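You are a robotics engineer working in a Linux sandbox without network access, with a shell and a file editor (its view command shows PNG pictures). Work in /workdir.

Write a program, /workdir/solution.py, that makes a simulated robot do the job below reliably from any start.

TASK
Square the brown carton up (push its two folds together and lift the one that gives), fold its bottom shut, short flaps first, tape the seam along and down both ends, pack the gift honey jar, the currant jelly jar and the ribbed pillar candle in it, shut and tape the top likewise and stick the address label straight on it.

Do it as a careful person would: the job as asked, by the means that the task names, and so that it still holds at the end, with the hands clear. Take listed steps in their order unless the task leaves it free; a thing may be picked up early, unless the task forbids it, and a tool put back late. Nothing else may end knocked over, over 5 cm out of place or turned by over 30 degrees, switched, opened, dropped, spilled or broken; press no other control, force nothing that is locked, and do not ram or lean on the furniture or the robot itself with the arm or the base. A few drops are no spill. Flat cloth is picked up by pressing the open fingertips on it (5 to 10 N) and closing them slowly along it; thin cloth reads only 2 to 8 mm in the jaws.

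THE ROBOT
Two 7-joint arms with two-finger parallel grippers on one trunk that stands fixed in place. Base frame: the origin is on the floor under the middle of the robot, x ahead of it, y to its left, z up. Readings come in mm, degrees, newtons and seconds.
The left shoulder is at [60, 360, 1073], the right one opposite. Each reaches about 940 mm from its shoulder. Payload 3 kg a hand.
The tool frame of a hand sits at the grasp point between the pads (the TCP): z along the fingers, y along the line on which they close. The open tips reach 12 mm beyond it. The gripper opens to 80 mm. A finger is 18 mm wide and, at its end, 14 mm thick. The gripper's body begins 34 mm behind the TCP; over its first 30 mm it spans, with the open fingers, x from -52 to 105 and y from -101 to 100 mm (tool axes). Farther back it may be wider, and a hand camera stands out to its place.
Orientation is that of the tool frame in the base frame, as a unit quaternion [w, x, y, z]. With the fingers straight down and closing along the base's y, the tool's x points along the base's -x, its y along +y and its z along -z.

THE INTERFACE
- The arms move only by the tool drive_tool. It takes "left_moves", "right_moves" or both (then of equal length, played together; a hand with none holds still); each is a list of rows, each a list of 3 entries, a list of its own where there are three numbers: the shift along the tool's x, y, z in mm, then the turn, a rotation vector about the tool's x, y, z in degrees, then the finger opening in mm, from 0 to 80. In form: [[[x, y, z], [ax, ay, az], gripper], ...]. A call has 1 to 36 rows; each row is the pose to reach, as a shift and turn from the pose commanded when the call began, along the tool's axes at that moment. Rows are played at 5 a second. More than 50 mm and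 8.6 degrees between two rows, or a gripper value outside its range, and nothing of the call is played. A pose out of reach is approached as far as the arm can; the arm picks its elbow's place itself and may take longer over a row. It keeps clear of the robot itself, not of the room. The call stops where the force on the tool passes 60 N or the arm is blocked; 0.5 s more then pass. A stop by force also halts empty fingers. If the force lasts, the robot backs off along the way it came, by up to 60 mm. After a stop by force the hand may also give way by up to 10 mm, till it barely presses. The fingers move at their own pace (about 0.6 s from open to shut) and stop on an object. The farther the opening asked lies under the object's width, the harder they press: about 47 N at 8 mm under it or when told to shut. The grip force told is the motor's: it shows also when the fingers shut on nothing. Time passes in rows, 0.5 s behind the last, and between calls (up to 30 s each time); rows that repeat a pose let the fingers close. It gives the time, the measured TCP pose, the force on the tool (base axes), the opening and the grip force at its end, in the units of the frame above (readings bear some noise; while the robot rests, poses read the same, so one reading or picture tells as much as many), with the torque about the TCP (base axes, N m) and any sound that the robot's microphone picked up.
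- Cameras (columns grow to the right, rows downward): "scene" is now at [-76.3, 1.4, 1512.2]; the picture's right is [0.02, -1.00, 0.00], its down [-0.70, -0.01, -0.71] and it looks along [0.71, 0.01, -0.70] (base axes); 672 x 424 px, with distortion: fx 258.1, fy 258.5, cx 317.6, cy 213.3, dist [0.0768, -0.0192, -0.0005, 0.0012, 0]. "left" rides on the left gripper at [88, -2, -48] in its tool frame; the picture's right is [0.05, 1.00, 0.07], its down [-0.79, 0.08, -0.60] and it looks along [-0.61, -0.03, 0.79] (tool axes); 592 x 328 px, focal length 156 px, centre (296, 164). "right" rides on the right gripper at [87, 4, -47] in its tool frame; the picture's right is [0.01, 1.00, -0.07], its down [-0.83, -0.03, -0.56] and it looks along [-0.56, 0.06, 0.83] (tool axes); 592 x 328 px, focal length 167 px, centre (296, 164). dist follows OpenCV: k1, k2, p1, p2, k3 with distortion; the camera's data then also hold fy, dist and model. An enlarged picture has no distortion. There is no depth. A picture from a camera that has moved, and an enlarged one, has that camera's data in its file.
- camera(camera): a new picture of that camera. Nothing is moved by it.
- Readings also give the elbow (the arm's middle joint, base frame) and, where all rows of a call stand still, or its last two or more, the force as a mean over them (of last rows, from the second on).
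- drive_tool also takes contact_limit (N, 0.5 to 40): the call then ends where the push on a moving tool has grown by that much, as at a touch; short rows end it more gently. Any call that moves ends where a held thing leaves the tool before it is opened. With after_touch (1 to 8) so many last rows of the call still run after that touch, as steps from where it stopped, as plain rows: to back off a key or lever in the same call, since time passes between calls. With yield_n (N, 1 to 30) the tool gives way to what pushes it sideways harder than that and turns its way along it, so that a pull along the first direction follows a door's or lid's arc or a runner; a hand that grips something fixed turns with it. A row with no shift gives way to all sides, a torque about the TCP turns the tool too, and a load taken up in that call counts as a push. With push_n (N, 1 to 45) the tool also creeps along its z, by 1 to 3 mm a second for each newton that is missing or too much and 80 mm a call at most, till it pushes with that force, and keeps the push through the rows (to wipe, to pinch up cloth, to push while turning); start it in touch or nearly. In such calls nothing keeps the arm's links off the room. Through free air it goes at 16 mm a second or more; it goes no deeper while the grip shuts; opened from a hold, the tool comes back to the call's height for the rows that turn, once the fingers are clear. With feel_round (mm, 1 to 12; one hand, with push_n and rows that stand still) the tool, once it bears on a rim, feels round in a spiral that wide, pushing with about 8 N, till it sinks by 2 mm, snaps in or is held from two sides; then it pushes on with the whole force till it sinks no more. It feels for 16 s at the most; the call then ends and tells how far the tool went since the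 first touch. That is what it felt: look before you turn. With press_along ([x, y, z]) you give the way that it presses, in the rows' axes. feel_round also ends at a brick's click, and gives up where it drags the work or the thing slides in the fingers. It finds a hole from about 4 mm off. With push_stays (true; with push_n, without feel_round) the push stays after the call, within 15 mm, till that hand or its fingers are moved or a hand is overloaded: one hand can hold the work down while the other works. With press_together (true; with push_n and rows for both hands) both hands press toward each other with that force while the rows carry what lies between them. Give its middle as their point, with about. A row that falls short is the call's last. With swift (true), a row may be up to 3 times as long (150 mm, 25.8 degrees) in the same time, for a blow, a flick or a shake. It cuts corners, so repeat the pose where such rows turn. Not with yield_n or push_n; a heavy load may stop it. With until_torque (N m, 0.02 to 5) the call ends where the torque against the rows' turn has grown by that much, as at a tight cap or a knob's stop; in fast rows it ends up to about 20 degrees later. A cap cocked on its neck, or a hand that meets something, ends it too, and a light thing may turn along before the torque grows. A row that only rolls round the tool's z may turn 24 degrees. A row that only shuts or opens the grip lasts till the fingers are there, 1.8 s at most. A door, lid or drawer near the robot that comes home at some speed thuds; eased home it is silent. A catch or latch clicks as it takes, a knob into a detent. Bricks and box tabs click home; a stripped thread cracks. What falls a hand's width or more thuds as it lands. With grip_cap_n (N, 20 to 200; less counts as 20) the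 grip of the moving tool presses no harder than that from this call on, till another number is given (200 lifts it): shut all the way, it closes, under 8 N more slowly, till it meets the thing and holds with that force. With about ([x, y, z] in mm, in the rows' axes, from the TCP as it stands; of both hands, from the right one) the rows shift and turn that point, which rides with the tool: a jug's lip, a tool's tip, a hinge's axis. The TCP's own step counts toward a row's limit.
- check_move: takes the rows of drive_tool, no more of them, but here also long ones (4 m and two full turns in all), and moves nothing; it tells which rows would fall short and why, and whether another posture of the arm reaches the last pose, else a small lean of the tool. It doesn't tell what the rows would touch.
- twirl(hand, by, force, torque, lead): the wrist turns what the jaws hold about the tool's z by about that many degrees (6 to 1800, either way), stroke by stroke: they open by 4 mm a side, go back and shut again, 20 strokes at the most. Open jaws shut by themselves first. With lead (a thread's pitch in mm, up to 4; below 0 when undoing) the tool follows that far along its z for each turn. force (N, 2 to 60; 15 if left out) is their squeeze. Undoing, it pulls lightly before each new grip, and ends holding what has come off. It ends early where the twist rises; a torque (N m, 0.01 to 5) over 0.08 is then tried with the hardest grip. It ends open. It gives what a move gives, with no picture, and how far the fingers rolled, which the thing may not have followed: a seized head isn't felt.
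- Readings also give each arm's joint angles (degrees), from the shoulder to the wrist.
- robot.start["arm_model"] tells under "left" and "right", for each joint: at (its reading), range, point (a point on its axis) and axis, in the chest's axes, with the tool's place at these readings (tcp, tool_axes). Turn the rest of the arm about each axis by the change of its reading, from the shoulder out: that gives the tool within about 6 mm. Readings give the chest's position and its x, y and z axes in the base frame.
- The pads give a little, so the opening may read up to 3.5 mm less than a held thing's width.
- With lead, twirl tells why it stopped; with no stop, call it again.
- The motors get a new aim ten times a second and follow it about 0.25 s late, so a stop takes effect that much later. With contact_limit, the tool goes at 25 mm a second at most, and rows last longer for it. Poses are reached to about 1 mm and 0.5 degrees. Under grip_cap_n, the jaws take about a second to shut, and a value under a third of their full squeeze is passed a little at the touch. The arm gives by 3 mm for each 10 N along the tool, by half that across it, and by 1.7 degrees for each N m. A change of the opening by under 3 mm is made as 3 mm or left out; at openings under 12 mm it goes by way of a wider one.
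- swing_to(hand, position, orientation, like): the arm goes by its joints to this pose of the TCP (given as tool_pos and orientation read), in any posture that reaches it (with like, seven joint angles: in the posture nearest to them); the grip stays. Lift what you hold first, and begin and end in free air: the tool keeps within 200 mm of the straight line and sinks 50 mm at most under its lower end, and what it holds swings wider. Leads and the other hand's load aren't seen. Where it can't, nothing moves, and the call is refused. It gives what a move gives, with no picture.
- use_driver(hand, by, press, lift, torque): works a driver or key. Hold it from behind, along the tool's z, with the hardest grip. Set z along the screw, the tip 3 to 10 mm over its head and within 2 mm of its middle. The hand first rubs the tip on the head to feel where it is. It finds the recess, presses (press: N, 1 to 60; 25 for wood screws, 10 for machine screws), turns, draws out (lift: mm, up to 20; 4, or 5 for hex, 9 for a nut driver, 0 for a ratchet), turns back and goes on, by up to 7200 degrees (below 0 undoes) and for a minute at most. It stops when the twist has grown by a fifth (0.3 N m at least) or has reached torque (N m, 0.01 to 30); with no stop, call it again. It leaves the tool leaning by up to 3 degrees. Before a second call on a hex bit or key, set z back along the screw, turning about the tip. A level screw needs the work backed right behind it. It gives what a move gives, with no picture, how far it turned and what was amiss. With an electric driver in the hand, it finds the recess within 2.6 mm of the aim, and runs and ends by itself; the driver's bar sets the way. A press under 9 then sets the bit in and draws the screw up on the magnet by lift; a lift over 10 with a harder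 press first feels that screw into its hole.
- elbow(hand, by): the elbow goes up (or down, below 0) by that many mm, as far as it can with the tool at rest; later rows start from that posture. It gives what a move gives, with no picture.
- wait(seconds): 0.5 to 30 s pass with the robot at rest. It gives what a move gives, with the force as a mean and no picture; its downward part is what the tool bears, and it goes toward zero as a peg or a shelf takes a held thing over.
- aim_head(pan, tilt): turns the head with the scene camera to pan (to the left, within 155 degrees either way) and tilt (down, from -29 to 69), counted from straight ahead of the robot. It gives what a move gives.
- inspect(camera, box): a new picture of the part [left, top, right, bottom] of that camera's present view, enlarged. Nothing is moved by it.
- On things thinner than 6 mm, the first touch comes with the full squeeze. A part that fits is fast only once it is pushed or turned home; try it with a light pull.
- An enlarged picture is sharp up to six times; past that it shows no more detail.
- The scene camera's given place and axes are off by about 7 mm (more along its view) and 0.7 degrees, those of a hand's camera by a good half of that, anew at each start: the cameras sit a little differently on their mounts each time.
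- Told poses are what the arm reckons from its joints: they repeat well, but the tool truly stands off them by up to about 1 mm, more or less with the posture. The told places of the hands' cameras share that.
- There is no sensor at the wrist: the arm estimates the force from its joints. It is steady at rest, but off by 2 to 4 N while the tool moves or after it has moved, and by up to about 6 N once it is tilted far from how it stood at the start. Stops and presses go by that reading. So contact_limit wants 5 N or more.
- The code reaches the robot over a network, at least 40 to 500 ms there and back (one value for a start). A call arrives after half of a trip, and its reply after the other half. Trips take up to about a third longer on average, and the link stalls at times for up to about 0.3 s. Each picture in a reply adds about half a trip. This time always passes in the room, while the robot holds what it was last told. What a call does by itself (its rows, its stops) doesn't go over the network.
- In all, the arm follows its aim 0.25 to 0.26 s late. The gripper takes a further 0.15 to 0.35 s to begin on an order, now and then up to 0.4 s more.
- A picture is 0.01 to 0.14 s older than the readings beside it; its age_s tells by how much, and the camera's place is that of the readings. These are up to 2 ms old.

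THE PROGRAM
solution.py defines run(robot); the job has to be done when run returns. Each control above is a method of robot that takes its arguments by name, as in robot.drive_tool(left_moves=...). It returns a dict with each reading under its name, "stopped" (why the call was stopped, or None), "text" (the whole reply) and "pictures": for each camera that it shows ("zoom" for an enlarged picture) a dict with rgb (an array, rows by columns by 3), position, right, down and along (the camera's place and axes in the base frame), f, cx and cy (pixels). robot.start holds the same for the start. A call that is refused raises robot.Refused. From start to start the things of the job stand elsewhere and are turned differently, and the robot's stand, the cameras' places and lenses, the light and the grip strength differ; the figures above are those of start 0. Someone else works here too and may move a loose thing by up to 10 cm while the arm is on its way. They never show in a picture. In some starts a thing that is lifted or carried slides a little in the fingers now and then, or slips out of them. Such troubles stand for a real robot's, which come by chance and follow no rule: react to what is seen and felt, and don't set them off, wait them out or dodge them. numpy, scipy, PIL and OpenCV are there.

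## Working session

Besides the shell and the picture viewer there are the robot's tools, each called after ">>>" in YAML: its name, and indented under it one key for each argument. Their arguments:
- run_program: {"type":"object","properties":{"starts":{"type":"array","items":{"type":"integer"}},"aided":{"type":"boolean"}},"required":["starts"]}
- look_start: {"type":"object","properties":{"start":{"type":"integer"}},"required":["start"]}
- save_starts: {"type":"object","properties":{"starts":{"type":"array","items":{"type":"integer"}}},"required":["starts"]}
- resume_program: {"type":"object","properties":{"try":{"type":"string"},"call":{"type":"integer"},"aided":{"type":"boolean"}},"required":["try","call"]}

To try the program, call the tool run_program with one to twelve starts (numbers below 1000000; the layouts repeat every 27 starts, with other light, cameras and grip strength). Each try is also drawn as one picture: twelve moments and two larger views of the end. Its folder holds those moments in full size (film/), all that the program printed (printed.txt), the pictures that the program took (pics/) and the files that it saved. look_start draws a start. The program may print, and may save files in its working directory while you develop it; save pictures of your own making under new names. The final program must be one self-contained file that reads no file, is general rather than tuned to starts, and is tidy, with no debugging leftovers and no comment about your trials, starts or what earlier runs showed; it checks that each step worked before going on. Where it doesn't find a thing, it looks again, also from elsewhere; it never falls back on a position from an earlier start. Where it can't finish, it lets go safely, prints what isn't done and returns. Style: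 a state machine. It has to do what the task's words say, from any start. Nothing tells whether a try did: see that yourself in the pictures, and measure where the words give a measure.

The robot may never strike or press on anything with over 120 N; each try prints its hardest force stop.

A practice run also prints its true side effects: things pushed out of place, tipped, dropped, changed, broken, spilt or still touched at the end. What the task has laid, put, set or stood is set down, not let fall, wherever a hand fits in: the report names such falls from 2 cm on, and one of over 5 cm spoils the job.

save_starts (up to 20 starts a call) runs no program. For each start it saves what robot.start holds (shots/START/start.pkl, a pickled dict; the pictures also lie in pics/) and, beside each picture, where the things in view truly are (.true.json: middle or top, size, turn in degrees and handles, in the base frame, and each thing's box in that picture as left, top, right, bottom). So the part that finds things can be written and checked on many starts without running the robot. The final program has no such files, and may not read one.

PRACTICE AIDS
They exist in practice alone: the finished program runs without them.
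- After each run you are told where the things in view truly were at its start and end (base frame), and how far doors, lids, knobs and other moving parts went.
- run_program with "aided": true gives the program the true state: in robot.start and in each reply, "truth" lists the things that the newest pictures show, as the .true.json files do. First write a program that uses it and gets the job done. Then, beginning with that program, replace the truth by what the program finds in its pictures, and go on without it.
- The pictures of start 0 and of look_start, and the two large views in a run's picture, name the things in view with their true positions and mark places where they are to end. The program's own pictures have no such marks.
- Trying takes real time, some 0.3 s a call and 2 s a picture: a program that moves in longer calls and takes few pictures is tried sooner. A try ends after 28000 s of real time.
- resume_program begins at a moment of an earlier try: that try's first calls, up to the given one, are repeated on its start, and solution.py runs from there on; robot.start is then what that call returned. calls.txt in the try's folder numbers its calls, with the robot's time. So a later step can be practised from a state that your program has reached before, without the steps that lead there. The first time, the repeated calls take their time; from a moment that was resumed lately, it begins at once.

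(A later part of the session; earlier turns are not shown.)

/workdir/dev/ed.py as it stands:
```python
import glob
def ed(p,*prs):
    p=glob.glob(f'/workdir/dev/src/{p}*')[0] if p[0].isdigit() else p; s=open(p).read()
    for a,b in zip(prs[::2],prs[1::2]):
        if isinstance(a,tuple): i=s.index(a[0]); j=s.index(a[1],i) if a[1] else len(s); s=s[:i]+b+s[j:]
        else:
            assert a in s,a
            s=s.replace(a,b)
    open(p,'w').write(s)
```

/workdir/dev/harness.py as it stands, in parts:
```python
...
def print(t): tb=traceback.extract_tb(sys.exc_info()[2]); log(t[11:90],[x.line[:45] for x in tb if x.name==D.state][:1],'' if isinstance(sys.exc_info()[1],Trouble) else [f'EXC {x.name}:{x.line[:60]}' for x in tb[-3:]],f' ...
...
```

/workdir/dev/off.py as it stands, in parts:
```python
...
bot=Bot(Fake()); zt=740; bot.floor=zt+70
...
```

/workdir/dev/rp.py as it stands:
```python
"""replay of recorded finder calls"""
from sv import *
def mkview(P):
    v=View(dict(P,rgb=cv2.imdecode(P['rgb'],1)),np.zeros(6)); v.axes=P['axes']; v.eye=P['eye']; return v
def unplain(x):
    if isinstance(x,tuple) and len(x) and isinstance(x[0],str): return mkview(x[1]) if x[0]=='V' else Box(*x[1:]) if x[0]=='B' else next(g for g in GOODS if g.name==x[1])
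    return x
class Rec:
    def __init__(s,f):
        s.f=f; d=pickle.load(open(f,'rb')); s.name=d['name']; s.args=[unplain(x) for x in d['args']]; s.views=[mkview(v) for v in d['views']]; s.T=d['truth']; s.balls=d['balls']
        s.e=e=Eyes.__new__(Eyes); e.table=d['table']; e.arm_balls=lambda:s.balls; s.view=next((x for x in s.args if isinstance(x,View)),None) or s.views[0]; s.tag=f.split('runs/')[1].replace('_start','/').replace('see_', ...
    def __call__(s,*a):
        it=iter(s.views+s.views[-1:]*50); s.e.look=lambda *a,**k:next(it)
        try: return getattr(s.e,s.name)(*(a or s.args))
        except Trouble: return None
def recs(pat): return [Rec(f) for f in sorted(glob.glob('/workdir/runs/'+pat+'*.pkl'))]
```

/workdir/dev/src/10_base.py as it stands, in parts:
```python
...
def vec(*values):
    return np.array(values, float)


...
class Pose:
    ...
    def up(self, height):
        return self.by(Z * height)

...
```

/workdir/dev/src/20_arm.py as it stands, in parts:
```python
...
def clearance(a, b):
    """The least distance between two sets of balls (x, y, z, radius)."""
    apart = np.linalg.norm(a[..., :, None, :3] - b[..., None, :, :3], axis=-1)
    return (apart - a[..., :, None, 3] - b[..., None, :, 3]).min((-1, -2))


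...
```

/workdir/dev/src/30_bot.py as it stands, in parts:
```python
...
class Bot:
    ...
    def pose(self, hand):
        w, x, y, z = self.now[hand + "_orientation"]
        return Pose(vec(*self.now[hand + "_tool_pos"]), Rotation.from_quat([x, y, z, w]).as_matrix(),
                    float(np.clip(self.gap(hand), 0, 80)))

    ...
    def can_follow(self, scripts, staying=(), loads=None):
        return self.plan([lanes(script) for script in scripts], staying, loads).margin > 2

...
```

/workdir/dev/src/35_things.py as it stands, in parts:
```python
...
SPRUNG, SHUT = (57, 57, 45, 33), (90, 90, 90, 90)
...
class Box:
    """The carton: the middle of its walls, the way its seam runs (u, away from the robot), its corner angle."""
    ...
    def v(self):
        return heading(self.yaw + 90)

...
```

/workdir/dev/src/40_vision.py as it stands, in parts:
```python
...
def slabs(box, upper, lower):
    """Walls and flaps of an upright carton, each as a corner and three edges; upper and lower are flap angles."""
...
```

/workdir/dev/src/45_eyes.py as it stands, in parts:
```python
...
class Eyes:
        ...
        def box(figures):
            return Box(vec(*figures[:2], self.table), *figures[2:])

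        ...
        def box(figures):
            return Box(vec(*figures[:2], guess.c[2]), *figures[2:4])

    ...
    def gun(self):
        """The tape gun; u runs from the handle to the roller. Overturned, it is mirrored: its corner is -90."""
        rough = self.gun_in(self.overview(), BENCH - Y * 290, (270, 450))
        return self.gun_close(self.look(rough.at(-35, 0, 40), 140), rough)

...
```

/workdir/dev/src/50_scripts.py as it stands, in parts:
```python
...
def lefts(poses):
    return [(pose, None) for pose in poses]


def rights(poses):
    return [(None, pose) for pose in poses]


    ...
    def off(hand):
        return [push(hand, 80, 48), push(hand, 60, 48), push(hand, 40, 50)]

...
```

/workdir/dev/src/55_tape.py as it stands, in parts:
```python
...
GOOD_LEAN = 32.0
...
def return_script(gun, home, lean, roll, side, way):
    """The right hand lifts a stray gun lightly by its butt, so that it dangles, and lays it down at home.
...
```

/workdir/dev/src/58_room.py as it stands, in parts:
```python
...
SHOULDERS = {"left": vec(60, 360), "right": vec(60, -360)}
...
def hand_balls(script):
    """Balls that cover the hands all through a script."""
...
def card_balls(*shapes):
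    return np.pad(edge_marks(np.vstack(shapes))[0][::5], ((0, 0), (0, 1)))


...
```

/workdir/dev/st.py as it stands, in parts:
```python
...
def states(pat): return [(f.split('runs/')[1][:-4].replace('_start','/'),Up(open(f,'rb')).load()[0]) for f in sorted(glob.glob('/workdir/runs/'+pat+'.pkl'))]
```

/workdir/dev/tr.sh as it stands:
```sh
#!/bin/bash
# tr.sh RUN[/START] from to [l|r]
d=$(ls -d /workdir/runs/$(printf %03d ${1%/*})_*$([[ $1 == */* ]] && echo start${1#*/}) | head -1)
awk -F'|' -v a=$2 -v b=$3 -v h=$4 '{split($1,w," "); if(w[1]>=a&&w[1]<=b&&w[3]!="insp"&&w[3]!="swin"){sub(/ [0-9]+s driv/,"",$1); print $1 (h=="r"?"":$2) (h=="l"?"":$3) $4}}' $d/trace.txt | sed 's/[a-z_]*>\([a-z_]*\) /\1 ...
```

```bash
cd /workdir/dev; ./tr.sh 108/173 312 350 | cut -c1-150; ./tr.sh 109/202 374 380 | cut -c1-150;  ./tr.sh 109/202 398 406 | cut -c1-150
```

```text
312 jaws l* 655,-93,898 F-2,2,2 T0,0,0.2 g3.2/25 r 633,-321,963 F-2,0,-3 T-0.1,-0.2,0 g0/36 
313 spread draw l* 666,-56,898 F-1,1,3 T0,0,0.2 g3.2/26 r 633,-321,963 F-2,0,-3 T0,-0.2,0 g0/36 
314 bear l* 666,-56,898 F-4,3,12 T0.1,0.1,0.2 g3.2/26 r 633,-320,964 F-2,0,-3 T0,-0.2,0 g0/36 
315 bear l* 666,-56,898 F-6,4,16 T0.2,0.1,0.2 g3.2/26 r 633,-320,964 F-2,0,-3 T0,-0.2,0 g0/35 
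316 spread enter l 666,-56,898 F-6,4,15 T0.2,0.1,0.2 g3.2/25 r* 683,-223,904 F-2,1,-1 T-0.2,-0.2,0 g0/36 
317 gently bend right l 666,-56,898 F-5,3,15 T0.1,0,0.2 g3.2/25 r* 654,-282,811 F-5,0,4 T0,-0.3,0 g0/36 
318 spread off right l 666,-56,898 F-6,4,16 T0.1,0,0.2 g3.2/26 r* 660,-270,889 F0,-2,-2 T0.3,-0.1,0 g0/36 
319 spread anchor l 666,-56,898 F-1,1,1 T0,-0.1,0.3 g3.2/26 r* 662,-236,845 F-1,1,0 T0.1,-0.2,-0.1 g59.8/0 stops so far: 1, the hardest at 60 N stoppe
320 767s wait goes_well l 666,-56,898 F-1,1,0 T0,-0.1,0.2 g3.2/26 r 662,-236,845 F-1,0,0 T0.1,-0.2,-0.1 g59.8/0 
321 back_off>goes_well>jaws l* 667,-56,898 F-1,0,-1 T0.1,-0.1,0.2 g19.4/0 r 662,-236,845 F-1,0,-1 T0.1,-0.2,-0.1 g59.8/0 stops so far: 1, the hardest 
322 back_off>rise l* 667,-57,1020 F-2,2,-1 T0.1,-0.3,0.1 g19.4/0 r 662,-236,845 F-1,0,-1 T0.1,-0.1,-0.1 g59.8/0 stops so far: 1, the hardest at 60 N
323 back_off>park l* 539,120,1059 F-1,1,1 T0,-0.3,0.1 g19.4/0 r 662,-236,845 F-2,-1,-1 T0.2,-0.3,0.1 g59.8/0 stops so far: 1, the hardest at 60 N
325 back_off>rise l 401,449,1300 F-2,0,1 T0,-0.2,0.2 g19.4/0 r* 661,-236,975 F-1,-1,-2 T0.1,-0.1,0.1 g59.8/0 stops so far: 1, the hardest at 60 N
326 back_off>park l 401,450,1300 F-2,1,1 T0.1,-0.5,0.1 g19.4/0 r* 628,-242,1060 F-1,1,-3 T-0.1,-0.2,0 g59.8/0 stops so far: 1, the hardest at 60 N
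330 spread>swing l* 400,450,1300 F-3,0,0 T0.2,-0.5,0.2 g44.3/0 r 400,-450,1300 F0,1,0 T-0.1,-0.1,0 g59.8/0 stops so far: 1, the hardest at 60 N
332 spread>swing l 538,121,1060 F-2,3,1 T-0.2,-0.2,0.2 g44.3/0 r* 400,-450,1300 F-4,0,-2 T0.1,-0.4,0 g0/38 stops so far: 1, the hardest at 60 N
334 spread approach l* 666,-56,954 F0,0,1 T0.1,-0.1,0.1 g44.3/0 r* 631,-322,963 F-2,0,-2 T-0.1,-0.1,-0.1 g0/38 stops so far: 1, the hardest at 60 N
335 reach straddle l* 666,-57,899 F0,1,1 T0,0.1,0.1 g44.3/0 r 631,-322,963 F-2,0,-1 T-0.1,-0.1,-0.1 g0/37 stops so far: 1, the hardest at 60 N
336 jaws l* 666,-56,899 F0,1,1 T0.1,0,0.1 g3.2/25 r 631,-322,963 F-2,0,-1 T-0.1,-0.1,-0.1 g0/38 stops so far: 1, the hardest at 60 N
337 spread draw l* 666,-56,899 F-1,2,5 T0.2,-0.2,0.1 g3.2/26 r 631,-322,963 F-2,0,-1 T-0.1,-0.1,-0.1 g0/38 stops so far: 1, the hardest at 60 N
338 bear l* 666,-56,899 F-6,5,13 T0.3,-0.1,0.1 g3.2/25 r 630,-322,963 F-2,0,-1 T-0.1,-0.1,-0.1 g0/38 stops so far: 1, the hardest at 60 N
339 bear l* 666,-56,899 F-5,4,15 T0.3,-0.1,0.1 g3.2/25 r 630,-322,963 F-2,0,-1 T-0.1,-0.1,-0.1 g0/38 stops so far: 1, the hardest at 60 N
340 spread enter l 666,-56,899 F-6,4,16 T0.2,-0.1,0.1 g3.2/25 r* 684,-226,904 F-1,2,-2 T-0.3,-0.1,0 g0/38 stops so far: 1, the hardest at 60 N
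341 gently bend right l 666,-56,899 F-4,3,15 T0.3,-0.1,0.1 g3.2/26 r* 652,-283,810 F-3,-1,5 T0,-0.1,0.1 g0/38 stops so far: 1, the hardest at 60 N
342 spread off right l 666,-56,899 F-5,4,16 T0.2,-0.2,0.1 g3.2/26 r* 658,-272,889 F-2,-2,-3 T0.2,-0.2,0 g0/38 stops so far: 1, the hardest at 60 N
343 spread anchor l 666,-56,899 F-5,4,16 T0.1,-0.3,0.1 g3.2/25 r* 662,-236,843 F-1,1,5 T0.2,-0.4,0.2 g59.8/0 stops so far: 1, the hardest at 60 N
344 bear l 666,-56,899 F-4,3,15 T0.1,-0.4,0.1 g3.2/25 r* 662,-236,843 F-3,0,17 T0.3,-0.2,0.2 g59.8/0 stops so far: 1, the hardest at 60 N
345 bear l 666,-56,899 F-3,3,16 T0.3,0,0.1 g3.2/26 r* 662,-236,843 F-7,0,29 T0.2,-0.1,0.1 g59.8/1 stops so far: 1, the hardest at 60 N
346 jaws l* 667,-56,898 F0,-1,0 T0.2,-0.1,0.2 g43.6/0 r 662,-236,843 F-7,0,30 T0.2,-0.1,0.1 g59.8/0 stops so far: 1, the hardest at 60 N
347 gently bend left l* 706,14,834 F2,4,6 T-0.2,0.2,0.3 g43.2/0 r 662,-236,843 F-7,0,29 T0.3,-0.1,0.1 g59.8/0 stops so far: 1, the hardest at 60 N
348 spread off left l* 570,-93,896 F0,1,2 T0,-0.1,0 g70.6/0 r 662,-236,843 F-7,0,30 T0.3,-0.1,0.1 g59.8/0 stops so far: 1, the hardest at 60 N
349 gently bend near l* 505,-61,887 F4,1,3 T0,-0.1,0.1 g70.6/1 r 662,-236,843 F-6,1,29 T0.3,0,0.1 g59.8/0 stops so far: 1, the hardest at 60 N
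350 spread leave l* 554,-86,971 F-2,1,1 T0,-0.3,0 g70.6/0 r* 641,-272,954 F-1,0,-3 T0.1,-0.3,-0.1 g59.8/0 stops so far: 1, the hardest at 60 N
374 spread enter l 656,-97,907 F-2,3,16 T-0.1,0.2,0 g3.2/24 r* 674,-265,910 F0,0,2 T0,0,-0.2 g0/19 
375 gently bend right l 657,-97,907 F-1,1,16 T0,0.1,-0.1 g3.2/24 r* 644,-324,818 F-2,-3,7 T0.1,-0.1,-0.1 g0/19 
376 spread off right l 657,-97,907 F-2,1,16 T0,0.1,-0.1 g3.2/24 r* 650,-311,897 F-1,-2,-1 T0.1,-0.1,-0.2 g0/19 
377 spread anchor l 657,-97,907 F-1,0,1 T-0.2,-0.1,0.1 g3.2/24 r* 650,-276,853 F3,-1,2 T0.2,0.3,-0.1 g59.8/0 stops so far: 1, the hardest at 60 N stop
378 766s wait goes_well l 657,-97,907 F0,-2,0 T-0.1,0.2,0.1 g3.2/24 r 650,-277,853 F3,-1,1 T0.1,0.3,-0.1 g59.8/0 
379 back_off>goes_well>jaws l* 657,-97,907 F0,0,0 T-0.1,0.2,0.1 g19.4/0 r 650,-277,853 F3,-2,1 T0.1,0.2,-0.1 g59.8/0 stops so far: 1, the hardest at 6
380 back_off>rise l* 657,-98,1027 F0,0,-1 T-0.1,0.2,0.2 g19.4/0 r 650,-277,853 F3,-2,1 T0.1,0.2,-0.1 g59.8/0 stops so far: 1, the hardest at 60 N
398 spread enter l 657,-96,906 F-3,4,15 T0,0.2,0 g3.2/24 r* 674,-267,911 F0,0,1 T-0.1,0,-0.2 g0/19 stops so far: 1, the hardest at 60 N
399 gently bend right l 658,-96,906 F-2,3,15 T0,0.2,0 g3.2/24 r* 642,-325,818 F-1,-3,6 T0,0,-0.2 g0/19 stops so far: 1, the hardest at 60 N
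400 spread off right l 658,-96,906 F0,2,14 T0,0.2,0 g3.2/24 r* 648,-312,897 F1,-2,-1 T-0.1,0.1,-0.1 g0/19 stops so far: 1, the hardest at 60 N
401 spread anchor l 658,-96,906 F1,2,14 T0,0.1,0 g3.2/24 r* 652,-278,853 F1,-1,12 T0,0.2,0 g60.1/0 stops so far: 1, the hardest at 60 N
402 bear l 658,-96,906 F2,1,13 T-0.1,-0.1,0 g3.2/24 r* 652,-278,853 F-5,-1,27 T0,0.4,0 g60.1/0 stops so far: 1, the hardest at 60 N
403 jaws l* 657,-97,906 F1,0,2 T0,0.3,0.1 g43.6/0 r 652,-278,850 F-2,1,22 T0.1,0.3,-0.1 g60.5/0 stops so far: 1, the hardest at 60 N
404 gently bend left l* 697,-26,843 F0,3,6 T-0.2,0.1,0.3 g42.8/0 r 652,-276,850 F1,2,22 T0.1,0.2,-0.2 g60.5/0 stops so far: 1, the hardest at 60 N
405 spread off left l* 559,-132,904 F0,1,1 T-0.2,0.2,0.3 g70.6/0 r 652,-278,850 F-1,0,22 T0,0.3,-0.2 g60.5/0 stops so far: 1, the hardest at 60 N
406 gently bend near l* 496,-100,895 F4,1,3 T-0.1,0.3,0.1 g70.9/1 r 651,-278,850 F-2,0,22 T0,0.4,-0.1 g60.5/0 stops so far: 1, the hardest at 60 N
```

```bash
cd /workdir/dev; sed -n 1,30p src/50_scripts.py; sed -n 145,343p src/50_scripts.py
```

```text
# ---------------------------------------------------------------- the hands on the carton
# A script is a dict of named parts; a part is a list of (left pose, right pose), None holding still.

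def lanes(script):
    """The paths of the two hands through a whole script, side by side."""
    pairs = [pair for part in script.values() for pair in part]
    paths = {}
    for hand, poses in zip(HANDS, zip(*pairs)):
        last = next((pose for pose in poses if pose), None)
        if last:
            paths[hand] = [last := pose or last for pose in poses]
    return paths


def lefts(poses):
    return [(pose, None) for pose in poses]


def rights(poses):
    return [(None, pose) for pose in poses]


def only(hand, poses):
    return lefts(poses) if hand == "left" else rights(poses)


def pusher(point, out, lean, side, gap=80.0, pitch=0.0):
    """An open hand outside a flap, its inner finger on a point.
def short_flaps_script(found, box, first, flared, furthest):
    """Creases the short flaps inward: the left hand the near one, the right hand the far one.

    While the hand named first does so, the other one pinches its own flap and pulls the carton square by it, into box.
    Then the first holds the carton down by the edge of its wall.
    """
    second = "right" if first == "left" else "left"
    side = {"left": NEAR, "right": FAR}

    def pinch(box):
        right = -heading(box.yaw + box.corner)
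        R = axes(leaning(right, 32 * side[second][0]), x=right)
        return Pose(box.on_flap(side[second], 0, 70, CARD / 2, -12), R, 0)

    def push(hand, angle, reach, gap=80, lean=12):
        point, out = box.on_flap(side[hand], angle, reach, aside=-12), box.out(side[hand])
        return pusher(point, out, lean, 1, gap) if hand == "left" else pusher(point, out, 0, -1, gap, 8)

    def behind(hand):
        return push(hand, 0, 62, 0, 0).by(box.out(side[hand]) * (50 if flared and hand == "left" else 18))

    def tip(hand):
        return only(hand, [push(hand, *stage) for stage in ((0, 62, 0, 0), (15, 60, 20, 4), (30, 58, 50), (42, 55))])

    def crease(hand):
        return only(hand, [push(hand, angle, reach) for angle, reach in ((60, 52), (75, 48), (90, 48), (furthest, 48))])

    def off(hand):
        return [push(hand, 80, 48), push(hand, 60, 48), push(hand, 40, 50)]

    def pair(of_first, of_second):
        return (of_first, of_second) if first == "left" else (of_second, of_first)

    anchor, yaw, fixed = push(first, 90, 10, lean=4), box.yaw + 90 - found.corner, side[first][0] * SHORT_HINGE[0]
    skew = Box(box.at(fixed) - heading(yaw) * fixed, yaw, found.corner)
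    return {"approach": [pair(behind(first).by(Z * 70 + box.out(side[first]) * 15), pinch(found).up(55).jaws(44))],
            "straddle": only(second, [pinch(found).jaws(44)]),
            "draw": only(second, [pinch(found).up(4), pinch(skew).up(4), pinch(skew)]),
            "behind first": only(first, [behind(first)]),
            "tip first": tip(first),
            "square": only(second, [pinch(box).up(-2)]),
            "crease first": crease(first),
            "anchor": only(first, off(first) + [anchor.up(30), anchor.up(-3)]),
            "behind second": only(second, [pinch(box).up(40).jaws(16), behind(second).up(45), behind(second)]),
            "crease second": tip(second) + crease(second),
            "leave": only(second, off(second)) + [pair(anchor.up(120), off(second)[-1].up(80))]}


def fork_pose(box, angle, gap, lift=0.0):
    """The left hand with one finger on the left long flap; at 90 degrees the other holds the right one."""
    point = box.on_flap(LEFT, angle, 62, aside=-85) - box.v * gap / 2
    return Pose.touching(point, axes(leaning(-box.u, 8), x=-box.u), (0, 0, FINGER_END), gap).up(lift + 1.2)


def long_flaps_script(box, flaps, sides, pitch):
    """Folds the long flaps over the short ones, which the right hand keeps down, since creases spring back.

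    One hand or the other holds the carton all the time; the left ends holding both long flaps.
    """
    def scooping(wall, side, aside, pitch, spread):
        """The flap lies between the jaws of a leaning hand, whose outer finger lifts it and folds it over."""
        out = box.out(wall)
        R = turn(out, pitch) @ axes(leaning(out, 33), y=out * side)

        def pose(angle, reach, gap, corner=0.0):
            spot = (-FINGER_HALF_WIDTH * np.sign(round(R[2, 0], 3)), side * (gap / 2 + corner), FINGER_END)
            return Pose.touching(box.on_flap(wall, angle, reach, aside=aside), R, spot, gap)

        lifting = [pose(angle, FLAP, 80).by(R[:, 2] * 28) for angle in np.linspace(spread - 5, -33, 4) if spread < -28]
        poses = lifting + [pose(-15, 56, 70), pose(0, 58, 60), pose(20, 58, 44), pose(40, 55, 40), pose(57, 54, 40),
                           pose(72, 40, 30, FINGER_THICKNESS), pose(90, 40, 0, FINGER_THICKNESS)]
        first = poses[0].by(out * (32 if lifting else 6))
        return [first.up(70), first], poses + [poses[-1].up(-5)]

    fork = partial(fork_pose, box)
    behind_left, left = scooping(LEFT, sides[0], -55, -pitch, flaps[2])
    behind_right, right = scooping(RIGHT, sides[1], 60, 0, flaps[3])
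    keeper = Pose(box.at(0, -77.5, LONG_HINGE[1] + FINGER_END), axes(-Z, x=-box.v), 80)
    return {
        "approach": [(behind_left[0], keeper.up(110)), (behind_left[1], keeper.up(60))],
        "keep": rights([keeper.up(-2)]),
        "fold left": lefts(left),
        "behind right": rights([keeper.by(Z * 45 - box.v * 45)] + behind_right),
        "fold right": rights(right),
        "release": lefts([left[-1].by(Z * 70 + box.v * 40), fork(12, 60, 50)]),
        "fork": lefts([fork(12, 60), fork(30, 60), fork(45, 50), fork(60, 36), fork(75, 36), fork(90, 36),
                       fork(90, 36, -6)]),
        "leave": rights([right[-1].by(Z * 80 - box.v * 40), right[-1].by(Z * 150 - box.v * 130)])}


def flip_script(box, goal, dips, kind):
    """The right hand pinches the near end of a long flap that the carton stands on, and rolls the carton over.

    Its inner finger has to push the short flap beside it inward, so the left hand holds the carton down.
    """
    def facing(share):
        u, dip = heading(box.yaw + (goal.yaw - box.yaw) * share), np.interp(share, [0, 1], dips)
        return axes(u * cos(dip) - Z * sin(dip), x=Z) @ turn(Z, -180 * share)

    along, across, table = 8 - HALF_LENGTH, HALF_WIDTH - CARD / 2, box.c[2] - ON_FLAPS
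    grasp = Pose(box.at(along, across, 42 - ON_FLAPS), facing(0), 0)
    end = Pose(goal.at(along, -across, ON_FLAPS - 42), facing(1), 0)
    corners = np.array([box.at(a * HALF_LENGTH, b * HALF_WIDTH, up) - grasp.p
                        for a in (-1, 1) for b in (-1, 1) for up in (-ON_FLAPS, LID)]) @ grasp.R

    def rolled(share):
        around = corners @ facing(share).T
        p = box.c + (goal.c - box.c) * share - around.mean(0)
        p[2] = table + max(25 - around[:, 2].min(), np.interp(share, [0, 0.3], [65, 150]))
        return Pose(p, facing(share), 0)

    def tipped(angle):
        """The carton lands on its far edge and pivots in the jaws; it would wedge if that edge had to slide ahead."""
        arm = end.p - goal.at(HALF_LENGTH, -across, -ON_BOTTOM - 15)
        return end.by(turn(goal.v, angle) @ arm - arm)

    brace, ready = brace_pose(box, kind).by(box.v * 12), grasp.by(box.v * 2).jaws(32)
    beside = brace.up(130).by(box.v * 200 - box.u * 60)
    return {"approach": [(beside, ready.by(Z * 100 - box.u * 50 - box.v * 130)), (None, ready.by(-box.u * 32)),
                         *lefts([brace.up(40), brace.up(6)])],
            "brace": lefts([brace.up(-3)]),
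            "reach": rights([ready]),
            "ease off": [(None, ready.by(-box.u * 32)), (brace.up(15), None)],
            "clear": lefts([brace.up(40), beside]),
            "roll": rights([rolled(share) for share in np.linspace(0, 1, 13)]),
            "set down": rights([tipped(angle) for angle in (18, 12, 6, 0)]),
            "leave": rights([end.by(-goal.u * 36).jaws(24), end.by(Z * 150 - goal.u * 40).jaws(24)])}


def carry_script(hand, start, goal, spin, lift):
    """A hand takes a thing from above at start, lifts it, and carries it to goal, turning it by spin."""
    end = Pose(goal, turn(Z, spin) @ start.R, 0)
    midway = Pose((start.p + goal) / 2, turn(Z, spin / 2) @ start.R, 0)
    return {"approach": only(hand, [start.by(-start.R[:, 2] * 40 + Z * 80).jaws(80), start.up(60).jaws(80)]),
            "reach": only(hand, [start.up(30).jaws(66), start.jaws(66)]),
            "lift": only(hand, [start.up(15)]),
            "carry": only(hand, [start.up(lift), midway.up(lift), end.up(lift)]),
            "lower": only(hand, [end.up(14)]),
            "leave": only(hand, [end.up(40).jaws(62)])}


def righting_script(hand, good, fallen, lean, yaw):
    """A hand that leans toward the top of a fallen good takes it, swings it upright and turns it by yaw.

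    Of fallen, c is the middle and u points to the top.
    """
    R = axes(leaning(fallen.u, lean), x=fallen.u * np.sign(45 - lean))
    grasp = Pose.touching(fallen.at(8), R, (0, 0, 5), 0)
    end = Pose.touching(fallen.at(up=good.top / 2 + 8 - good.body), turn(Z, yaw) @ turn(fallen.v, -90) @ R, 5 * Z, 0)
    before, after = (pose.by(-pose.R[:, 2] * 60).jaws(80) for pose in (grasp, end))
    return {"approach": only(hand, [before.up(70)]),
            "reach": only(hand, [before, grasp.jaws(80)]),
            "carry": only(hand, [grasp.up(15), grasp.up(35), end.up(25), end.up(14)]),
            "leave": only(hand, [after, after.up(80)])}


def cradle_script(hand, good, fallen, goal, side):
    """Half open fingertips bear on the back of a fallen good and draw it over the table to goal."""
    start, end = (Pose.touching(box.at(up=good.body - 3), outreach(hand, box.c) @ axes(-Z, x=box.u * side),
                                FINGER_END * Z, 22) for box in (fallen, goal))
    return {"approach": only(hand, [start.by(Z * 90 - start.R[:, 2] * 40), start.up(45)]),
            "draw": only(hand, [start, end]),
            "leave": only(hand, [end.up(3).jaws(70), end.up(130).jaws(70)])}


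def nudged(flat, wall, offset, travel):
    """Where the flat carton ends when its far (LEFT) or right (FAR) edge is pushed, offset from the middle."""
    angle = math.degrees(travel * offset / 110 ** 2)
    middle = flat.at(80) - turn(Z, angle / 2) @ Box(flat.c, flat.yaw).out(wall) * travel
    return Box(middle - heading(flat.yaw + angle) * 80, flat.yaw + angle, flat.corner)


def flat_edge(flat, wall, offset):
    out = Box(flat.c, flat.yaw).out(wall)
    return flat.at(80, 0, 2) + out * (191 if wall[0] else 132) + np.cross(Z, out) * offset


def nudge_script(flat, wall, offset, travel):
    """The open right hand leans over the flat carton and draws it along by an edge."""
    def fingers(travel, gap=0.0):
        box = replace(nudged(flat, wall, offset, travel), corner=90)
        out = box.out(wall)
        point = flat_edge(box, wall, offset) + out * gap
        R = axes(leaning(-out, 15 if wall[0] else 28), x=out)
        return Pose.touching(point, R, (-FINGER_HALF_WIDTH, 0, FINGER_END), 80)

    return {"approach": rights([fingers(0, 16).by(Z * 110 - X * 30), fingers(0, 16).up(16)]),
            "push": rights([fingers(0, 16)] + [fingers(travel * share, 3) for share in np.linspace(0, 1, 6)]),
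            "leave": rights([fingers(travel, 8).up(15), fingers(travel, 0).up(110)])}


def showing_script(aside):
    """Both hands show their open fingers to the head camera, near to it and far from it."""
    def showing(*place):
        away = heading(azimuth(place))
        return Pose(vec(*place) + Y * aside, axes(leaning(away, 15), x=-away), 80)

    return {"show": [(showing(x, left, z), showing(x, right, z))
                     for x, left, right, z in ((450, 160, -260, 1130), (470, 260, -130, 1000), (650, 120, -400, 890))]}
```

```bash
cd /workdir/dev; cat > e1.py <<'E'
from ed import ed
ed('50', '''"anchor": rights([anchor.up(25), anchor.up(-3)]),''', '''"anchor": rights([anchor.up(25), *alighting(anchor)]),''',
 '''off(first) + [anchor.up(30), anchor.up(-3)]),''', '''[*off(first), anchor.up(30), *alighting(anchor)]),''',
 '''def pusher(point''', '''def alighting(pose):
    """The last, slow steps down onto something firm."""
    return [pose.up(height) for height in (9, 4, 0.5, -3)]


def pusher(point''')
ed('10', 'islice, permutations, product', 'islice, product')
E
python e1.py; python lint.py 20; cat st.py; cat off.py | head -60; ls
```

```text
[]
import glob,io,pickle,sys,types,os
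import off as m
class Up(pickle.Unpickler):
    def persistent_load(s,k): return None if k=='robot' else m.np.zeros(k,'uint8') if isinstance(k,tuple) else getattr(m,k)
def states(pat): return [(f.split('runs/')[1][:-4].replace('_start','/'),Up(open(f,'rb')).load()[0]) for f in sorted(glob.glob('/workdir/runs/'+pat+'.pkl'))]
"""offline: the program's own planner on a fake robot"""
import glob,pickle,sys,time,itertools,warnings
exec(''.join(open(f).read() for f in sorted(glob.glob('/workdir/dev/src/*.py'))))
np.set_printoptions(suppress=True,precision=0,linewidth=200)
class Fake:
    Refused=KeyError
    def __init__(s,n=9): s.start=pickle.load(open(f'/workdir/shots/{n}/start.pkl','rb'))
bot=Bot(Fake()); zt=740; bot.floor=zt+70
SIDES=list(itertools.product((1,-1),repeat=2))
def each(scripts,**k): return [int(bot.plan([lanes(s)],**k).margin) if bot.plan([lanes(s)],**k).margin>-1e9 else -999 for s in scripts]
def m(s,**k): return int(max(-99,bot.plan([lanes(s)],**k).margin))
def why(s,**k):
    p=bot.plan([lanes(s)],**k); names=['aloft']+[f'{n}{i}' for n,part in s.items() for i in range(len(part))]; B={}; out=[f'{p.margin:.0f}']
    for h in p.paths:
        A=bot.arms[h]; tr,mg=A.follow(p.postures[h][None],p.paths[h],bot.floor); q=tr[0]; B[h]=A.balls(q)
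        sp=np.minimum(q-A.low,A.high-q); sp[:,3]=np.minimum(sp[:,3],q[:,3]-28); i,j=np.unravel_index(sp.argmin(),sp.shape)
        tk=clearance(B[h][:,LIMB],TRUNK_BALLS)/2
        out.append(f'{h} {mg[0]:.0f} (j{j+1} {sp.min():.0f} @{names[i]}; trunk {tk.min():.0f} @{names[tk.argmin()]})')
    if len(B)==2:
        L,R=B['left'],B['right']; d=np.linalg.norm(L[:,:,None,:3]-R[:,None,:,:3],axis=-1)-L[:,:,None,3]-R[:,None,:,3]; hh=d[:,11:,11:].min(); d[:,11:,11:]=999
        i,a,b=np.unravel_index(d.argmin(),d.shape); out.append(f'apart {d.min():.0f} @{names[i]} {BN[a]}/{BN[b]} hh {hh:.0f}')
    return ' | '.join(out)
BN='elb elb f310 f235 f180 plate plate wside wrist top l7 flange knob end- body body end+ cam bracket fingers'.split()
aid.py
arm.py
b.py
bak
bp.py
cal.py
cam.py
common.py
e.py
e1.py
ed.py
gun_old.pkl
harness.py
kin.py
last.sh
lay.py
lays.py
ld.py
lf.sh
lg.sh
lib0.py
lint.py
log.txt
low.py
lt.sh
mk.sh
mont.py
off.py
old_roll.py
pv.py
reach1.py
reach2.py
rp.py
src
st.py
sv.py
t1.py
t10.py
t11.py
t12.py
t13.py
t14.py
t15.py
t16.py
t17.py
t18.py
t19.py
t2.py
t20.py
t3.py
t4.py
t5.py
t6.py
t7.py
t8.py
t9.py
tcal.py
tfl.py
tg.py
tg2.py
tg3.py
tg4.py
tgn.py
tgood.py
tr.sh
tup.py
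vg.py
```

```bash
cd /workdir/dev; cat src/35_things.py src/45_eyes.py
```

```text
# ---------------------------------------------------------------- the things of the job

CARD = 3.7
HALF_LENGTH, HALF_WIDTH = 113.6, 83.0
SHORT_HINGE, LONG_HINGE = (110.0, 44.0), (79.6, 48.0)
FLAP = 82.0
LID = 51.5
ON_FLAPS, ON_BOTTOM = 128.5, 50.5
FINGER_END, FINGER_HALF_WIDTH, FINGER_THICKNESS = 12.0, 9.0, 14.0
WALLS = NEAR, FAR, LEFT, RIGHT = (-1, 0), (1, 0), (0, 1), (0, -1)

# How far the flaps of these four walls are folded inward, at stages of the work.
UPRIGHT, ONE_OUT, FLARED = (0, 0, 0, 0), (0, 0, 0, -68), (-18, 0, -54, -68)
SPRUNG, SHUT = (57, 57, 45, 33), (90, 90, 90, 90)


@dataclass(frozen=True, eq=False)
class Box:
    """The carton: the middle of its walls, the way its seam runs (u, away from the robot), its corner angle."""
    c: np.ndarray
    yaw: float
    corner: float = 90.0

    @property
    def u(self):
        return heading(self.yaw)

    @property
    def v(self):
        return heading(self.yaw + 90)

    def at(self, along=0.0, across=0.0, up=0.0):
        return self.c + self.u * along + heading(self.yaw + self.corner) * across + Z * up

    def holds(self, point):
        return abs((point - self.c) @ self.u) < HALF_LENGTH and abs((point - self.c) @ self.v) < HALF_WIDTH

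    def out(self, side):
        """The outward normal of a wall."""
        return side[0] * heading(self.yaw + self.corner - 90) + side[1] * self.v

    def on_flap(self, side, angle, reach, face=CARD, aside=0.0):
        """A point of a wall's upper flap, when that is folded inward by angle; face is 0 on its inside."""
        if side[0]:
            hinge = self.at(side[0] * SHORT_HINGE[0], aside, SHORT_HINGE[1])
        else:
            hinge = self.at(aside, side[1] * LONG_HINGE[0], LONG_HINGE[1])
        out = self.out(side)
        return hinge + (Z * cos(angle) - out * sin(angle)) * reach + (out * cos(angle) + Z * sin(angle)) * face


@dataclass(frozen=True)
class Good:
    """A thing to pack: the radius and height of its round top, the height of the grip, the radius of its body."""
    name: str
    radius: float
    top: float
    grip: float
    body: float


GOODS = HONEY, JELLY, CANDLE = (Good("honey jar", 22, 70, 66, 25), Good("jelly jar", 22, 70, 66, 25),
                                Good("pillar candle", 23.5, 55, 56, 23.5))
BALL_RADIUS = 36.0
LABEL_HALF_LENGTH, LABEL_HALF_WIDTH, LABEL_HEIGHT = 57.0, 38.0, 75.5
GUN_HUB, GUN_RED, GUN_HANDLE, GUN_BUTT = (37, 8, 53), (37, 35, 53), (-88, -18, 29), -152.0


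# ---------------------------------------------------------------- finding things

BENCH, BENCH_HALF = vec(720, -170, 0), (270, 720)
TABLE_TOP = 32.0
MOUNT_DOUBT = vec(0.7, 0.7, 0.7, 6, 6, 9)
LOOKOUTS = {"left": vec(520, 150, 400), "right": vec(520, -330, 400)}


class Eyes:
    """Finds the things of the job. Each finder raises Trouble where it does not see its thing."""

    def __init__(self, bot):
        self.bot = bot
        self.camera = "scene"
        self.lenses = dict(bot.now["pictures"])
        self.mounts = {camera: np.zeros(6) for camera in self.lenses}
        self.held_at = {hand: bot.pose(hand) for hand in HANDS}
        self.table = 750.0
        self.fit = 0.0

    def look(self, middle, half, camera=None, height=0.0):
        """An enlarged picture of the room around a point."""
        camera = camera or self.camera
        corners = middle + np.array(list(product((-1, 1), repeat=3))) * (*np.broadcast_to(half, 2), height)
        if camera in HANDS:
            now, then = self.bot.pose(camera), self.held_at[camera]
            corners = then.p + (corners - now.p) @ now.R @ then.R.T
        lens = View(self.lenses[camera], self.mounts[camera])
        pixels = np.clip(lens.pixel(corners), 0, lens.size)
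        extent = lens.size * np.clip(((np.ptp(pixels, axis=0) + 8) / lens.size).max(), 1 / 6, 1)
        low = np.clip((pixels.min(0) + pixels.max(0) - extent) / 2, 0, lens.size - extent)
        reply = self.bot.call("inspect", camera=camera, box=[int(edge) for edge in (*low, *(low + extent))])
        return View(reply["pictures"]["zoom"], self.mounts[camera])

    def seek(self, hand, finder, *arguments):
        """Runs a finder with the head camera and, where that fails, with the camera of a hand held over the table."""
        with suppress(Trouble):
            return finder(*arguments)
        self.bot.go(hand, replace(PARKED[hand], p=LOOKOUTS[hand] + Z * self.table), hold=2)
        self.camera = hand
        try:
            return finder(*arguments)
        finally:
            self.camera = "scene"
            self.bot.go(hand, PARKED[hand])

    def overview(self):
        return self.look(BENCH + Z * self.table, BENCH_HALF)

    def sight_fingers(self, camera, hand):
        pose = self.bot.pose(hand)
        view = self.look(pose.p, 100 if camera == "scene" else (12, 55), camera, 15)
        return [(view.picture, *seen) for seen in finger_pixels(view, pose, 45 if camera == "scene" else 8)]

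    def calibrate(self, camera, sightings):
        """Finds how a camera truly sits, from where it saw fingers. Tells how many of the sightings agree."""
        def misses(mount):
            views = [View(picture, mount) for picture, _, _ in sightings]
            return np.reshape([(view.pixel(point) - pixel) * norm(point - view.eye) / view.focal
                               for view, (_, point, pixel) in zip(views, sightings)], (-1, 2))

        def faults(mount, trust):
            return np.r_[(misses(mount) * trust[:, None]).ravel() / 0.6, mount / MOUNT_DOUBT]

        mount = np.zeros(6)
        for leeway in (40, 20, 10, 5, 3, 3):
            trust = 1 / (1 + (misses(mount) ** 2).sum(1) / leeway ** 2)
            mount = least_squares(faults, mount, args=[trust]).x
        self.mounts[camera] = mount
        return int((trust > 0.5).sum())

    def arm_balls(self):
        return np.vstack([self.bot.arms[hand].balls(self.bot.joints(hand)) for hand in HANDS])

    def flat_carton(self):
        """The flat carton, roughly: where the picture of the whole bench shows its edges best."""
        def tried(yaw):
            parts = lying_slabs(Box(middle, yaw, 2))
            score = support(view, edge_marks(parts), parts, NO_BALLS, shifts)
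            return score.max(), Box(middle + shifts[score.argmax()], yaw, 2)

        view, middle, shifts = self.overview(), BENCH + Z * self.table, grid(np.zeros(3), (200, 500), 7).reshape(-1, 3)
        score, box = max(map(tried, range(-159, -20, 3)), key=lambda found: found[0])
        require(score > 0.55, "the flat carton is not to be seen")
        return box

    def fitted(self, view, shape, guesses, doubt):
        """The figures of the carton that fit best: near one of the guesses or, if clearly better, farther off."""
        balls = self.arm_balls()
        fits = [(*fit_slabs(view, shape, guess, doubt, balls), 0.04) for guess in guesses]
        if len(fits) > 1 or fits[0][1] < 0.5:
            fits += [(*fit_slabs(view, shape, search_slabs(view, shape, guess, balls), doubt, balls), 0)
                     for guess in guesses]
        figures, self.fit, _ = max(fits, key=lambda found: found[1] + found[2])
        require(self.fit > 0.33, "the carton is not to be seen as it should be")
        return figures

    def lying_carton(self, guess, doubt=(10, 10, 2, 0.1), other_corners=()):
        def box(figures):
            return Box(vec(*figures[:2], self.table), *figures[2:])

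        rise = sin(guess.corner)
        view = self.look(guess.at(80 * cos(guess.corner), 0, 80 * rise), (190, 215), height=50 * rise)
        guesses = [(*guess.c[:2], guess.yaw, corner) for corner in (guess.corner, *other_corners)]
        return box(self.fitted(view, lambda figures: lying_slabs(box(figures)), guesses, doubt))

    def upright_carton(self, guess, likely):
        """The carton and the angles of its upper flaps, which are expected near one of the likely sets."""
        def box(figures):
            return Box(vec(*figures[:2], guess.c[2]), *figures[2:4])

        lower = UPRIGHT if guess.c[2] > self.table + 100 else SHUT
        corner, doubts = guess.corner, (2, 8, 8, 8, 8)
        if min(map(min, likely)) > 80:
            corner, doubts = np.clip(corner, 88.7, 91.3), (0.7, 0.5, 0.5, 3, 3)
        view = self.look(guess.at(up=20 - 20 * cos(lower[0])), (150, 200), height=100)
        figures = self.fitted(view, lambda figures: slabs(box(figures), figures[4:], lower),
                              [(*guess.c[:2], guess.yaw, corner, *flaps) for flaps in likely], (9, 9, 2.5, *doubts))
        return box(figures), figures[4:]

    def is_shut(self, box):
        """Whether the right long flap, which faces the camera, shows at no open angle."""
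        view, balls, no_shift = self.look(box.at(up=LID), 170), self.arm_balls(), np.zeros((1, 3))
        shapes = [slabs(box, (90, 90, 90, angle), SHUT) for angle in range(-84, 67, 3)]
        return all(support(view, edge_marks(parts[RIGHT_FLAP])[:, FREE_EDGES], parts, balls, no_shift)[0] < 0.65
                   for parts in shapes)

    def seam_is_taped(self, box):
        view = self.look(box.at(up=LID), 140, height=30)
        return shows_tape(view, box, [(along, LID) for along in range(-100, 101, 10)])

    def end_is_taped(self, box, end, camera):
        view = self.look(box.at(end * HALF_LENGTH, 0, 20), 70, camera, 40)
        return shows_tape(view, box, [(end * HALF_LENGTH, LID - down) for down in range(12, 29, 2)])

    def table_edge(self, flat):
        """The table's front edge, as a Box on it whose u points over the table."""
        def change(edge, height):
            line = edge.at(up=height) + np.arange(-450, 450, 10)[:, None] * edge.v
            colour = view.colour(line + depths[:, None, None] * edge.u)
            return contrast(np.median(colour[:-3] - colour[3:], 1), 0, 0.15)

        view, depths, edges = self.overview(), np.arange(0, -230, -2.0), []
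        for yaw in np.arange(-20, 20.1, 0.5):
            edge = Box(flat.at(80) - X * 70, yaw)
            score = change(edge, 0) + change(edge, -TABLE_TOP)
            edges.append((score.max(), Box(edge.at(depths[score.argmax()] - 3), yaw)))
        score, edge = max(edges, key=lambda found: found[0])
        require(score > 0.4, "the table's edge is not to be seen")
        return edge

    def label(self):
        """The address label on its feeder: a light oblong of its size with a dark surround."""
        view, points = self.overview(), grid(BENCH + vec(60, 0, self.table + LABEL_HEIGHT), BENCH_HALF, 2)
        for level in np.arange(4.0, 5.3, 0.2):
            for rough in light_oblongs(view, points, level, 2):
                if lightness_beside(view, rough, -5) > 1.7 * lightness_beside(view, rough, 10):
                    if label := self.label_near(rough):
                        return label
        raise Trouble("the address label is not to be seen")

    def label_near(self, rough, camera=None):
        """The label, if it lies flat near a place."""
        view = self.look(rough.c, 90, camera)
        paper = np.percentile(np.exp(view.colour(grid(rough.c, 30, 2)).min(-1)), 75)
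        level = math.log((paper + lightness_beside(view, rough, 10)) / 2)
        return next(light_oblongs(view, grid(rough.c, 85, 0.5), level, 0.5), None)

    def gun(self):
        """The tape gun; u runs from the handle to the roller. Overturned, it is mirrored: its corner is -90."""
        rough = self.gun_in(self.overview(), BENCH - Y * 290, (270, 450))
        return self.gun_close(self.look(rough.at(-35, 0, 40), 140), rough)

    def gun_near(self, gun, camera):
        view = self.look(gun.at(-35, 0, 40), 200, camera)
        return self.gun_close(view, self.gun_in(view, gun.at(*GUN_RED), 180))

    def gun_in(self, view, middle, half):
        places = grid(vec(*middle[:2], self.table + GUN_RED[2]), half, 5).reshape(-1, 3)
        places = places[is_red(view.colour(places)) & view.shows(places)]
        return match_gun(view, places, range(0, 360, 4), (90, -90), 0.3)

    def gun_close(self, view, rough):
        places = grid(rough.at(*GUN_RED), 12, 0.8).reshape(-1, 3)
        return match_gun(view, places, rough.yaw + np.arange(-7, 7.1, 0.5), [rough.corner], 0.6)

    def string_ball(self, middle):
        """The ball of string, by its round outline and pale brown colour."""
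        view = self.look(middle + Z * 35, (230, 340), height=35)
        places, sight = grid(middle + Z * 30, (230, 400), 2).reshape(-1, 3), unit(middle - view.eye)
        rim = ring(range(0, 360, 10)) @ axes(sight, x=Z).T
        colour = view.colour(places[:, None] + rim[::4] * 0.7 * BALL_RADIUS)
        brown = (np.abs(colour @ vec(1, 0, -1) - 0.5) < 0.33) & (colour[..., 0] > np.median(colour[..., 0]))
        places = places[(brown.mean(1) > 0.75) & view.shows(places)]
        require(len(places), "the ball of string is not to be seen")
        score = support(view, np.stack([rim * BALL_RADIUS, np.cross(sight, rim)]), NO_SLABS, NO_BALLS, places)
        require(score.max() > 0.55, "the ball of string is not to be seen")
        return places[score.argmax()]

    def likenesses(self, view, good, middle, half, least):
        """Where things with this good's top stand, within half of a middle that lies on the same level."""
        def tops(around, half, step, least):
            return round_tops(view, grid(around, half, step), good.radius, COLOURED[good], least)

        return [tops(top, 2, 0.5, 0)[0] - Z * good.top for top in tops(middle + Z * good.top, half, 1.5, least)]

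    def good(self, good, middle, half):
        """Where a good stands, within half of a middle."""
        view = self.look(middle + Z * 35, np.maximum(half, 120), height=35)
        for place in self.likenesses(view, good, middle, half, 0.48):
            if has_neck(view, place + Z * good.top) != (good is CANDLE):
                return place
        raise Trouble(f"the {good.name} is not to be seen")

    def good_near(self, good, middle, half, others, camera=None):
        """Where a good stands that was last at middle; others are the places of the other goods."""
        view = self.look(middle + Z * good.top, max(100, half - 25), camera)
        for place in self.likenesses(view, good, middle, 18, 0.3) or self.likenesses(view, good, middle, half, 0.48):
            if all(norm(place - other) > 38 for other in others):
                return place
        raise Trouble(f"the {good.name} is not to be seen where it was")

    def dropped_good(self, good, place, others):
        """A good that may stand or lie near a place: its middle, and the way to its top (the yellower end)."""
        def tried(axis):
            middle = place + Z * (good.top / 2 if axis[2] else good.body)
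            shifts = view.onto(spots, middle[2]) - middle
            marks = good_outline(good, middle, axis, view.eye - shifts.mean(0))
            score = support(view, marks, NO_SLABS, NO_BALLS, shifts)
            return score.max(), middle + shifts[score.argmax()], axis

        view, spots = self.look(place, 190), grid(place + Z * 32, 180, 1.5).reshape(-1, 3)
        balls = np.array([[*other + Z * 35, 38] for other in others]).reshape(-1, 4)
        spots = spots[~hidden(spots, view.eye, NO_SLABS, balls)]
        spots = spots[COLOURED[good](view.colour(spots[:, None] + ring(range(0, 360, 30)) * 20)).mean(1) > 0.15]
        require(len(spots), f"the {good.name} is not to be seen")
        score, middle, axis = max(map(tried, [Z, *ring(range(0, 360, 5))]), key=lambda found: found[0])
        require(score > 0.63, f"the {good.name} is not to be seen, standing or lying")
        girdle = middle + ring(range(-60, 61, 10)) @ axes(axis, x=view.eye - middle).T * good.radius
        ends = view.colour(girdle + np.outer((-0.4, 0.4), axis * good.top)[:, None])
        bottom, top = np.median(np.where(COLOURED[good](ends), hue(ends), -1), 1)
        return middle, -axis if bottom > top and not axis[2] else axis

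    def bare_places(self, view, edge, start, goods):
        """Places with only table or goods all round: no other thing there, nor the table's end, crosses the grain."""
        step = 3
        across = (start - edge.c) @ edge.v + np.arange(0, 800, step)
        points = edge.c + np.arange(6, 330, step)[:, None, None] * edge.u + across[:, None] * edge.v
        colour = ndimage.uniform_filter1d(view.colour(points), 3, 0)
        change = np.roll(colour, 1, 1) - np.roll(colour, -1, 1)
        marked = np.linalg.norm(change, axis=2) > 0.17
        balls = np.array([[*place + Z * up, 36] for place in goods for up in (5, 35, 65)])
        marked &= ~hidden(points.reshape(-1, 3), view.eye, NO_SLABS, balls).reshape(marked.shape)
        marks, _ = ndimage.label(marked, np.ones((3, 3)))
        bare = (~marked | (np.bincount(marks.ravel())[marks] < 12)) & view.shows(points)
        ends = np.linalg.norm(np.median(change * view.shows(points)[..., None], 0), axis=1)
        bare[:, 330 // step + np.argmax(ends[330 // step:-1]):] = False
        free = ndimage.distance_transform_edt(np.pad(bare, 1))[1:-1, 1:-1] * step > 42
        return points[::4, ::4][free[::4, ::4]]
```

```bash
cd /workdir/dev; ls /workdir/runs/109_start196/st_* | tail -8; ls /workdir/runs/108_start178/st_* | tail -8; tail -22 /workdir/runs/109_start196/log.txt | cut -c1-200; cat tgn.py
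```

```text
/workdir/runs/109_start196/st_0420_pack.pkl
/workdir/runs/109_start196/st_0451_fold_long.pkl
/workdir/runs/109_start196/st_0475_find_gun.pkl
/workdir/runs/109_start196/st_0477_fetch_gun.pkl
/workdir/runs/109_start196/st_0491_find_gun.pkl
/workdir/runs/109_start196/st_0498_find_gun.pkl
/workdir/runs/109_start196/st_0505_find_gun.pkl
/workdir/runs/109_start196/st_0515_end.pkl
/workdir/runs/108_start178/st_0246_find_gun.pkl
/workdir/runs/108_start178/st_0248_return_gun.pkl
/workdir/runs/108_start178/st_0265_find_gun.pkl
/workdir/runs/108_start178/st_0267_fetch_gun.pkl
/workdir/runs/108_start178/st_0281_find_gun.pkl
/workdir/runs/108_start178/st_0288_find_gun.pkl
/workdir/runs/108_start178/st_0295_find_gun.pkl
/workdir/runs/108_start178/st_0305_end.pkl
=fold_short@420
   upri 669,-146,-31,92 [nan,nan,nan,nan] tilt 90 e -3,0,-0,0 [55,52,-49,-70] fit 0.56
=fold_long@451
   upri 674,-150,-30,92 [90,90,90,90] tilt 90 e -0,-1,0,-0 [0,-0,1,4] fit 0.48
=find_gun@475
=fetch_gun@477
 [486] fetch_gun:16 r 620,-376,1008 F-2,-0,-0 g0 heard: thud STOP  row 27 (right hand): the held thing left the tool; the commanded pose is n
fetch_gun: stopped in row 27 (right hand): the held thing left the tool; the co ['bot.both(script["bring"], step=30)']  @486
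=find_gun@491
   gun ? FAIL
   gun ? FAIL
find_gun: the tape gun is not to be seen ['self.gun = gun = self.eyes.seek("right", self']  @496
=find_gun@498
   gun ? FAIL
   gun ? FAIL
find_gun: the tape gun is not to be seen ['self.gun = gun = self.eyes.seek("right", self']  @503
=find_gun@505
   gun ? FAIL
   gun ? FAIL
find_gun: the tape gun is not to be seen ['self.gun = gun = self.eyes.seek("right", self']  @510
== end @515 t=1256
    end  ('714,-79,798', -30.0, 90) ('673,-150,756', -30.0)
import rp,sys
from sv import *
bad=[];n=0
for r in rp.recs(sys.argv[1]+'/see_*_good_near'):
    g=r.args[0]; t=[t for k,t in r.T.items() if g.name in k]
    if not t: continue
    p=vec(*t[0]['centre'][:2]); b=r(); n+=1
    if b is None or norm(b[:2]-p)>8: bad.append(f"{r.tag[1:11]}{g.name[:3]}{'H' if r.view.eye[2]<1300 else 'S'}:{None if b is None else int(norm(b[:2]-p))}/{norm(r.args[1][:2]-p):.0f}")
print(n,*bad)
```

```bash
cd /workdir/dev; cat > trg.py <<'E'
import sys,time
from st import *
import off
from off import *
(_,j),=states('109_start196/st_0491*'); off.bot=bot=j.bot
print(j.gun_home.c,j.gun_home.yaw,j.box.c)
def ok(gun):
    carton=card_balls(slabs(j.box,j.flaps,SHUT))
    toward = np.sign((gun.c[:2] - SHOULDERS["right"]) @ gun.v[:2])
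    for lean, roll in product((GOOD_LEAN, 0, -25), (0, 12 * toward, 22 * toward)):
        scripts = [return_script(gun, j.gun_home, lean, roll, side, way) for side in (0, 1) for way in (0, 1)]
        scripts = [{"stay": lefts([bot.aim["left"]]), **s} for s in scripts if clearance(hand_balls(s), carton) > 5]
        if bot.can_follow(scripts, ["left"]): return f'{lean:.0f}/{abs(roll):.0f}'
    return '-'
t=time.time()
for x,y,yaw in ((652,-580,129),(809,-537,172)): print(ok(Box(vec(x,y,j.eyes.table),yaw,-90)),time.time()-t)
for x in (600,680,760):
  for y in (-450,-560,-680):
    print(x,y,[ok(Box(vec(x,y,j.eyes.table),yaw,-90)) for yaw in (90,130,170,210)],flush=True)
E
timeout 550 python trg.py
```

```text
[ 715. -588.  748.] 37.2008960083882 [ 674. -151.  798.]
0/0 1.6493265628814697
- 5.787319660186768
600 -450 ['32/0', '32/0', '0/0', '32/0']
600 -560 ['32/0', '32/22', '0/0', '32/12']
600 -680 ['32/0', '0/0', '0/0', '32/12']
680 -450 ['32/0', '0/0', '0/0', '0/0']
680 -560 ['32/0', '0/0', '-25/0', '0/0']
680 -680 ['32/22', '-25/0', '-25/0', '0/12']
760 -450 ['32/0', '0/12', '-25/0', '-25/0']
760 -560 ['32/12', '-25/0', '-25/0', '-25/0']
760 -680 ['0/12', '-25/22', '-', '-25/12']
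```

```bash
cd /workdir/dev; cp -r src bak/src_110; python b.py
```

```text
ok
```

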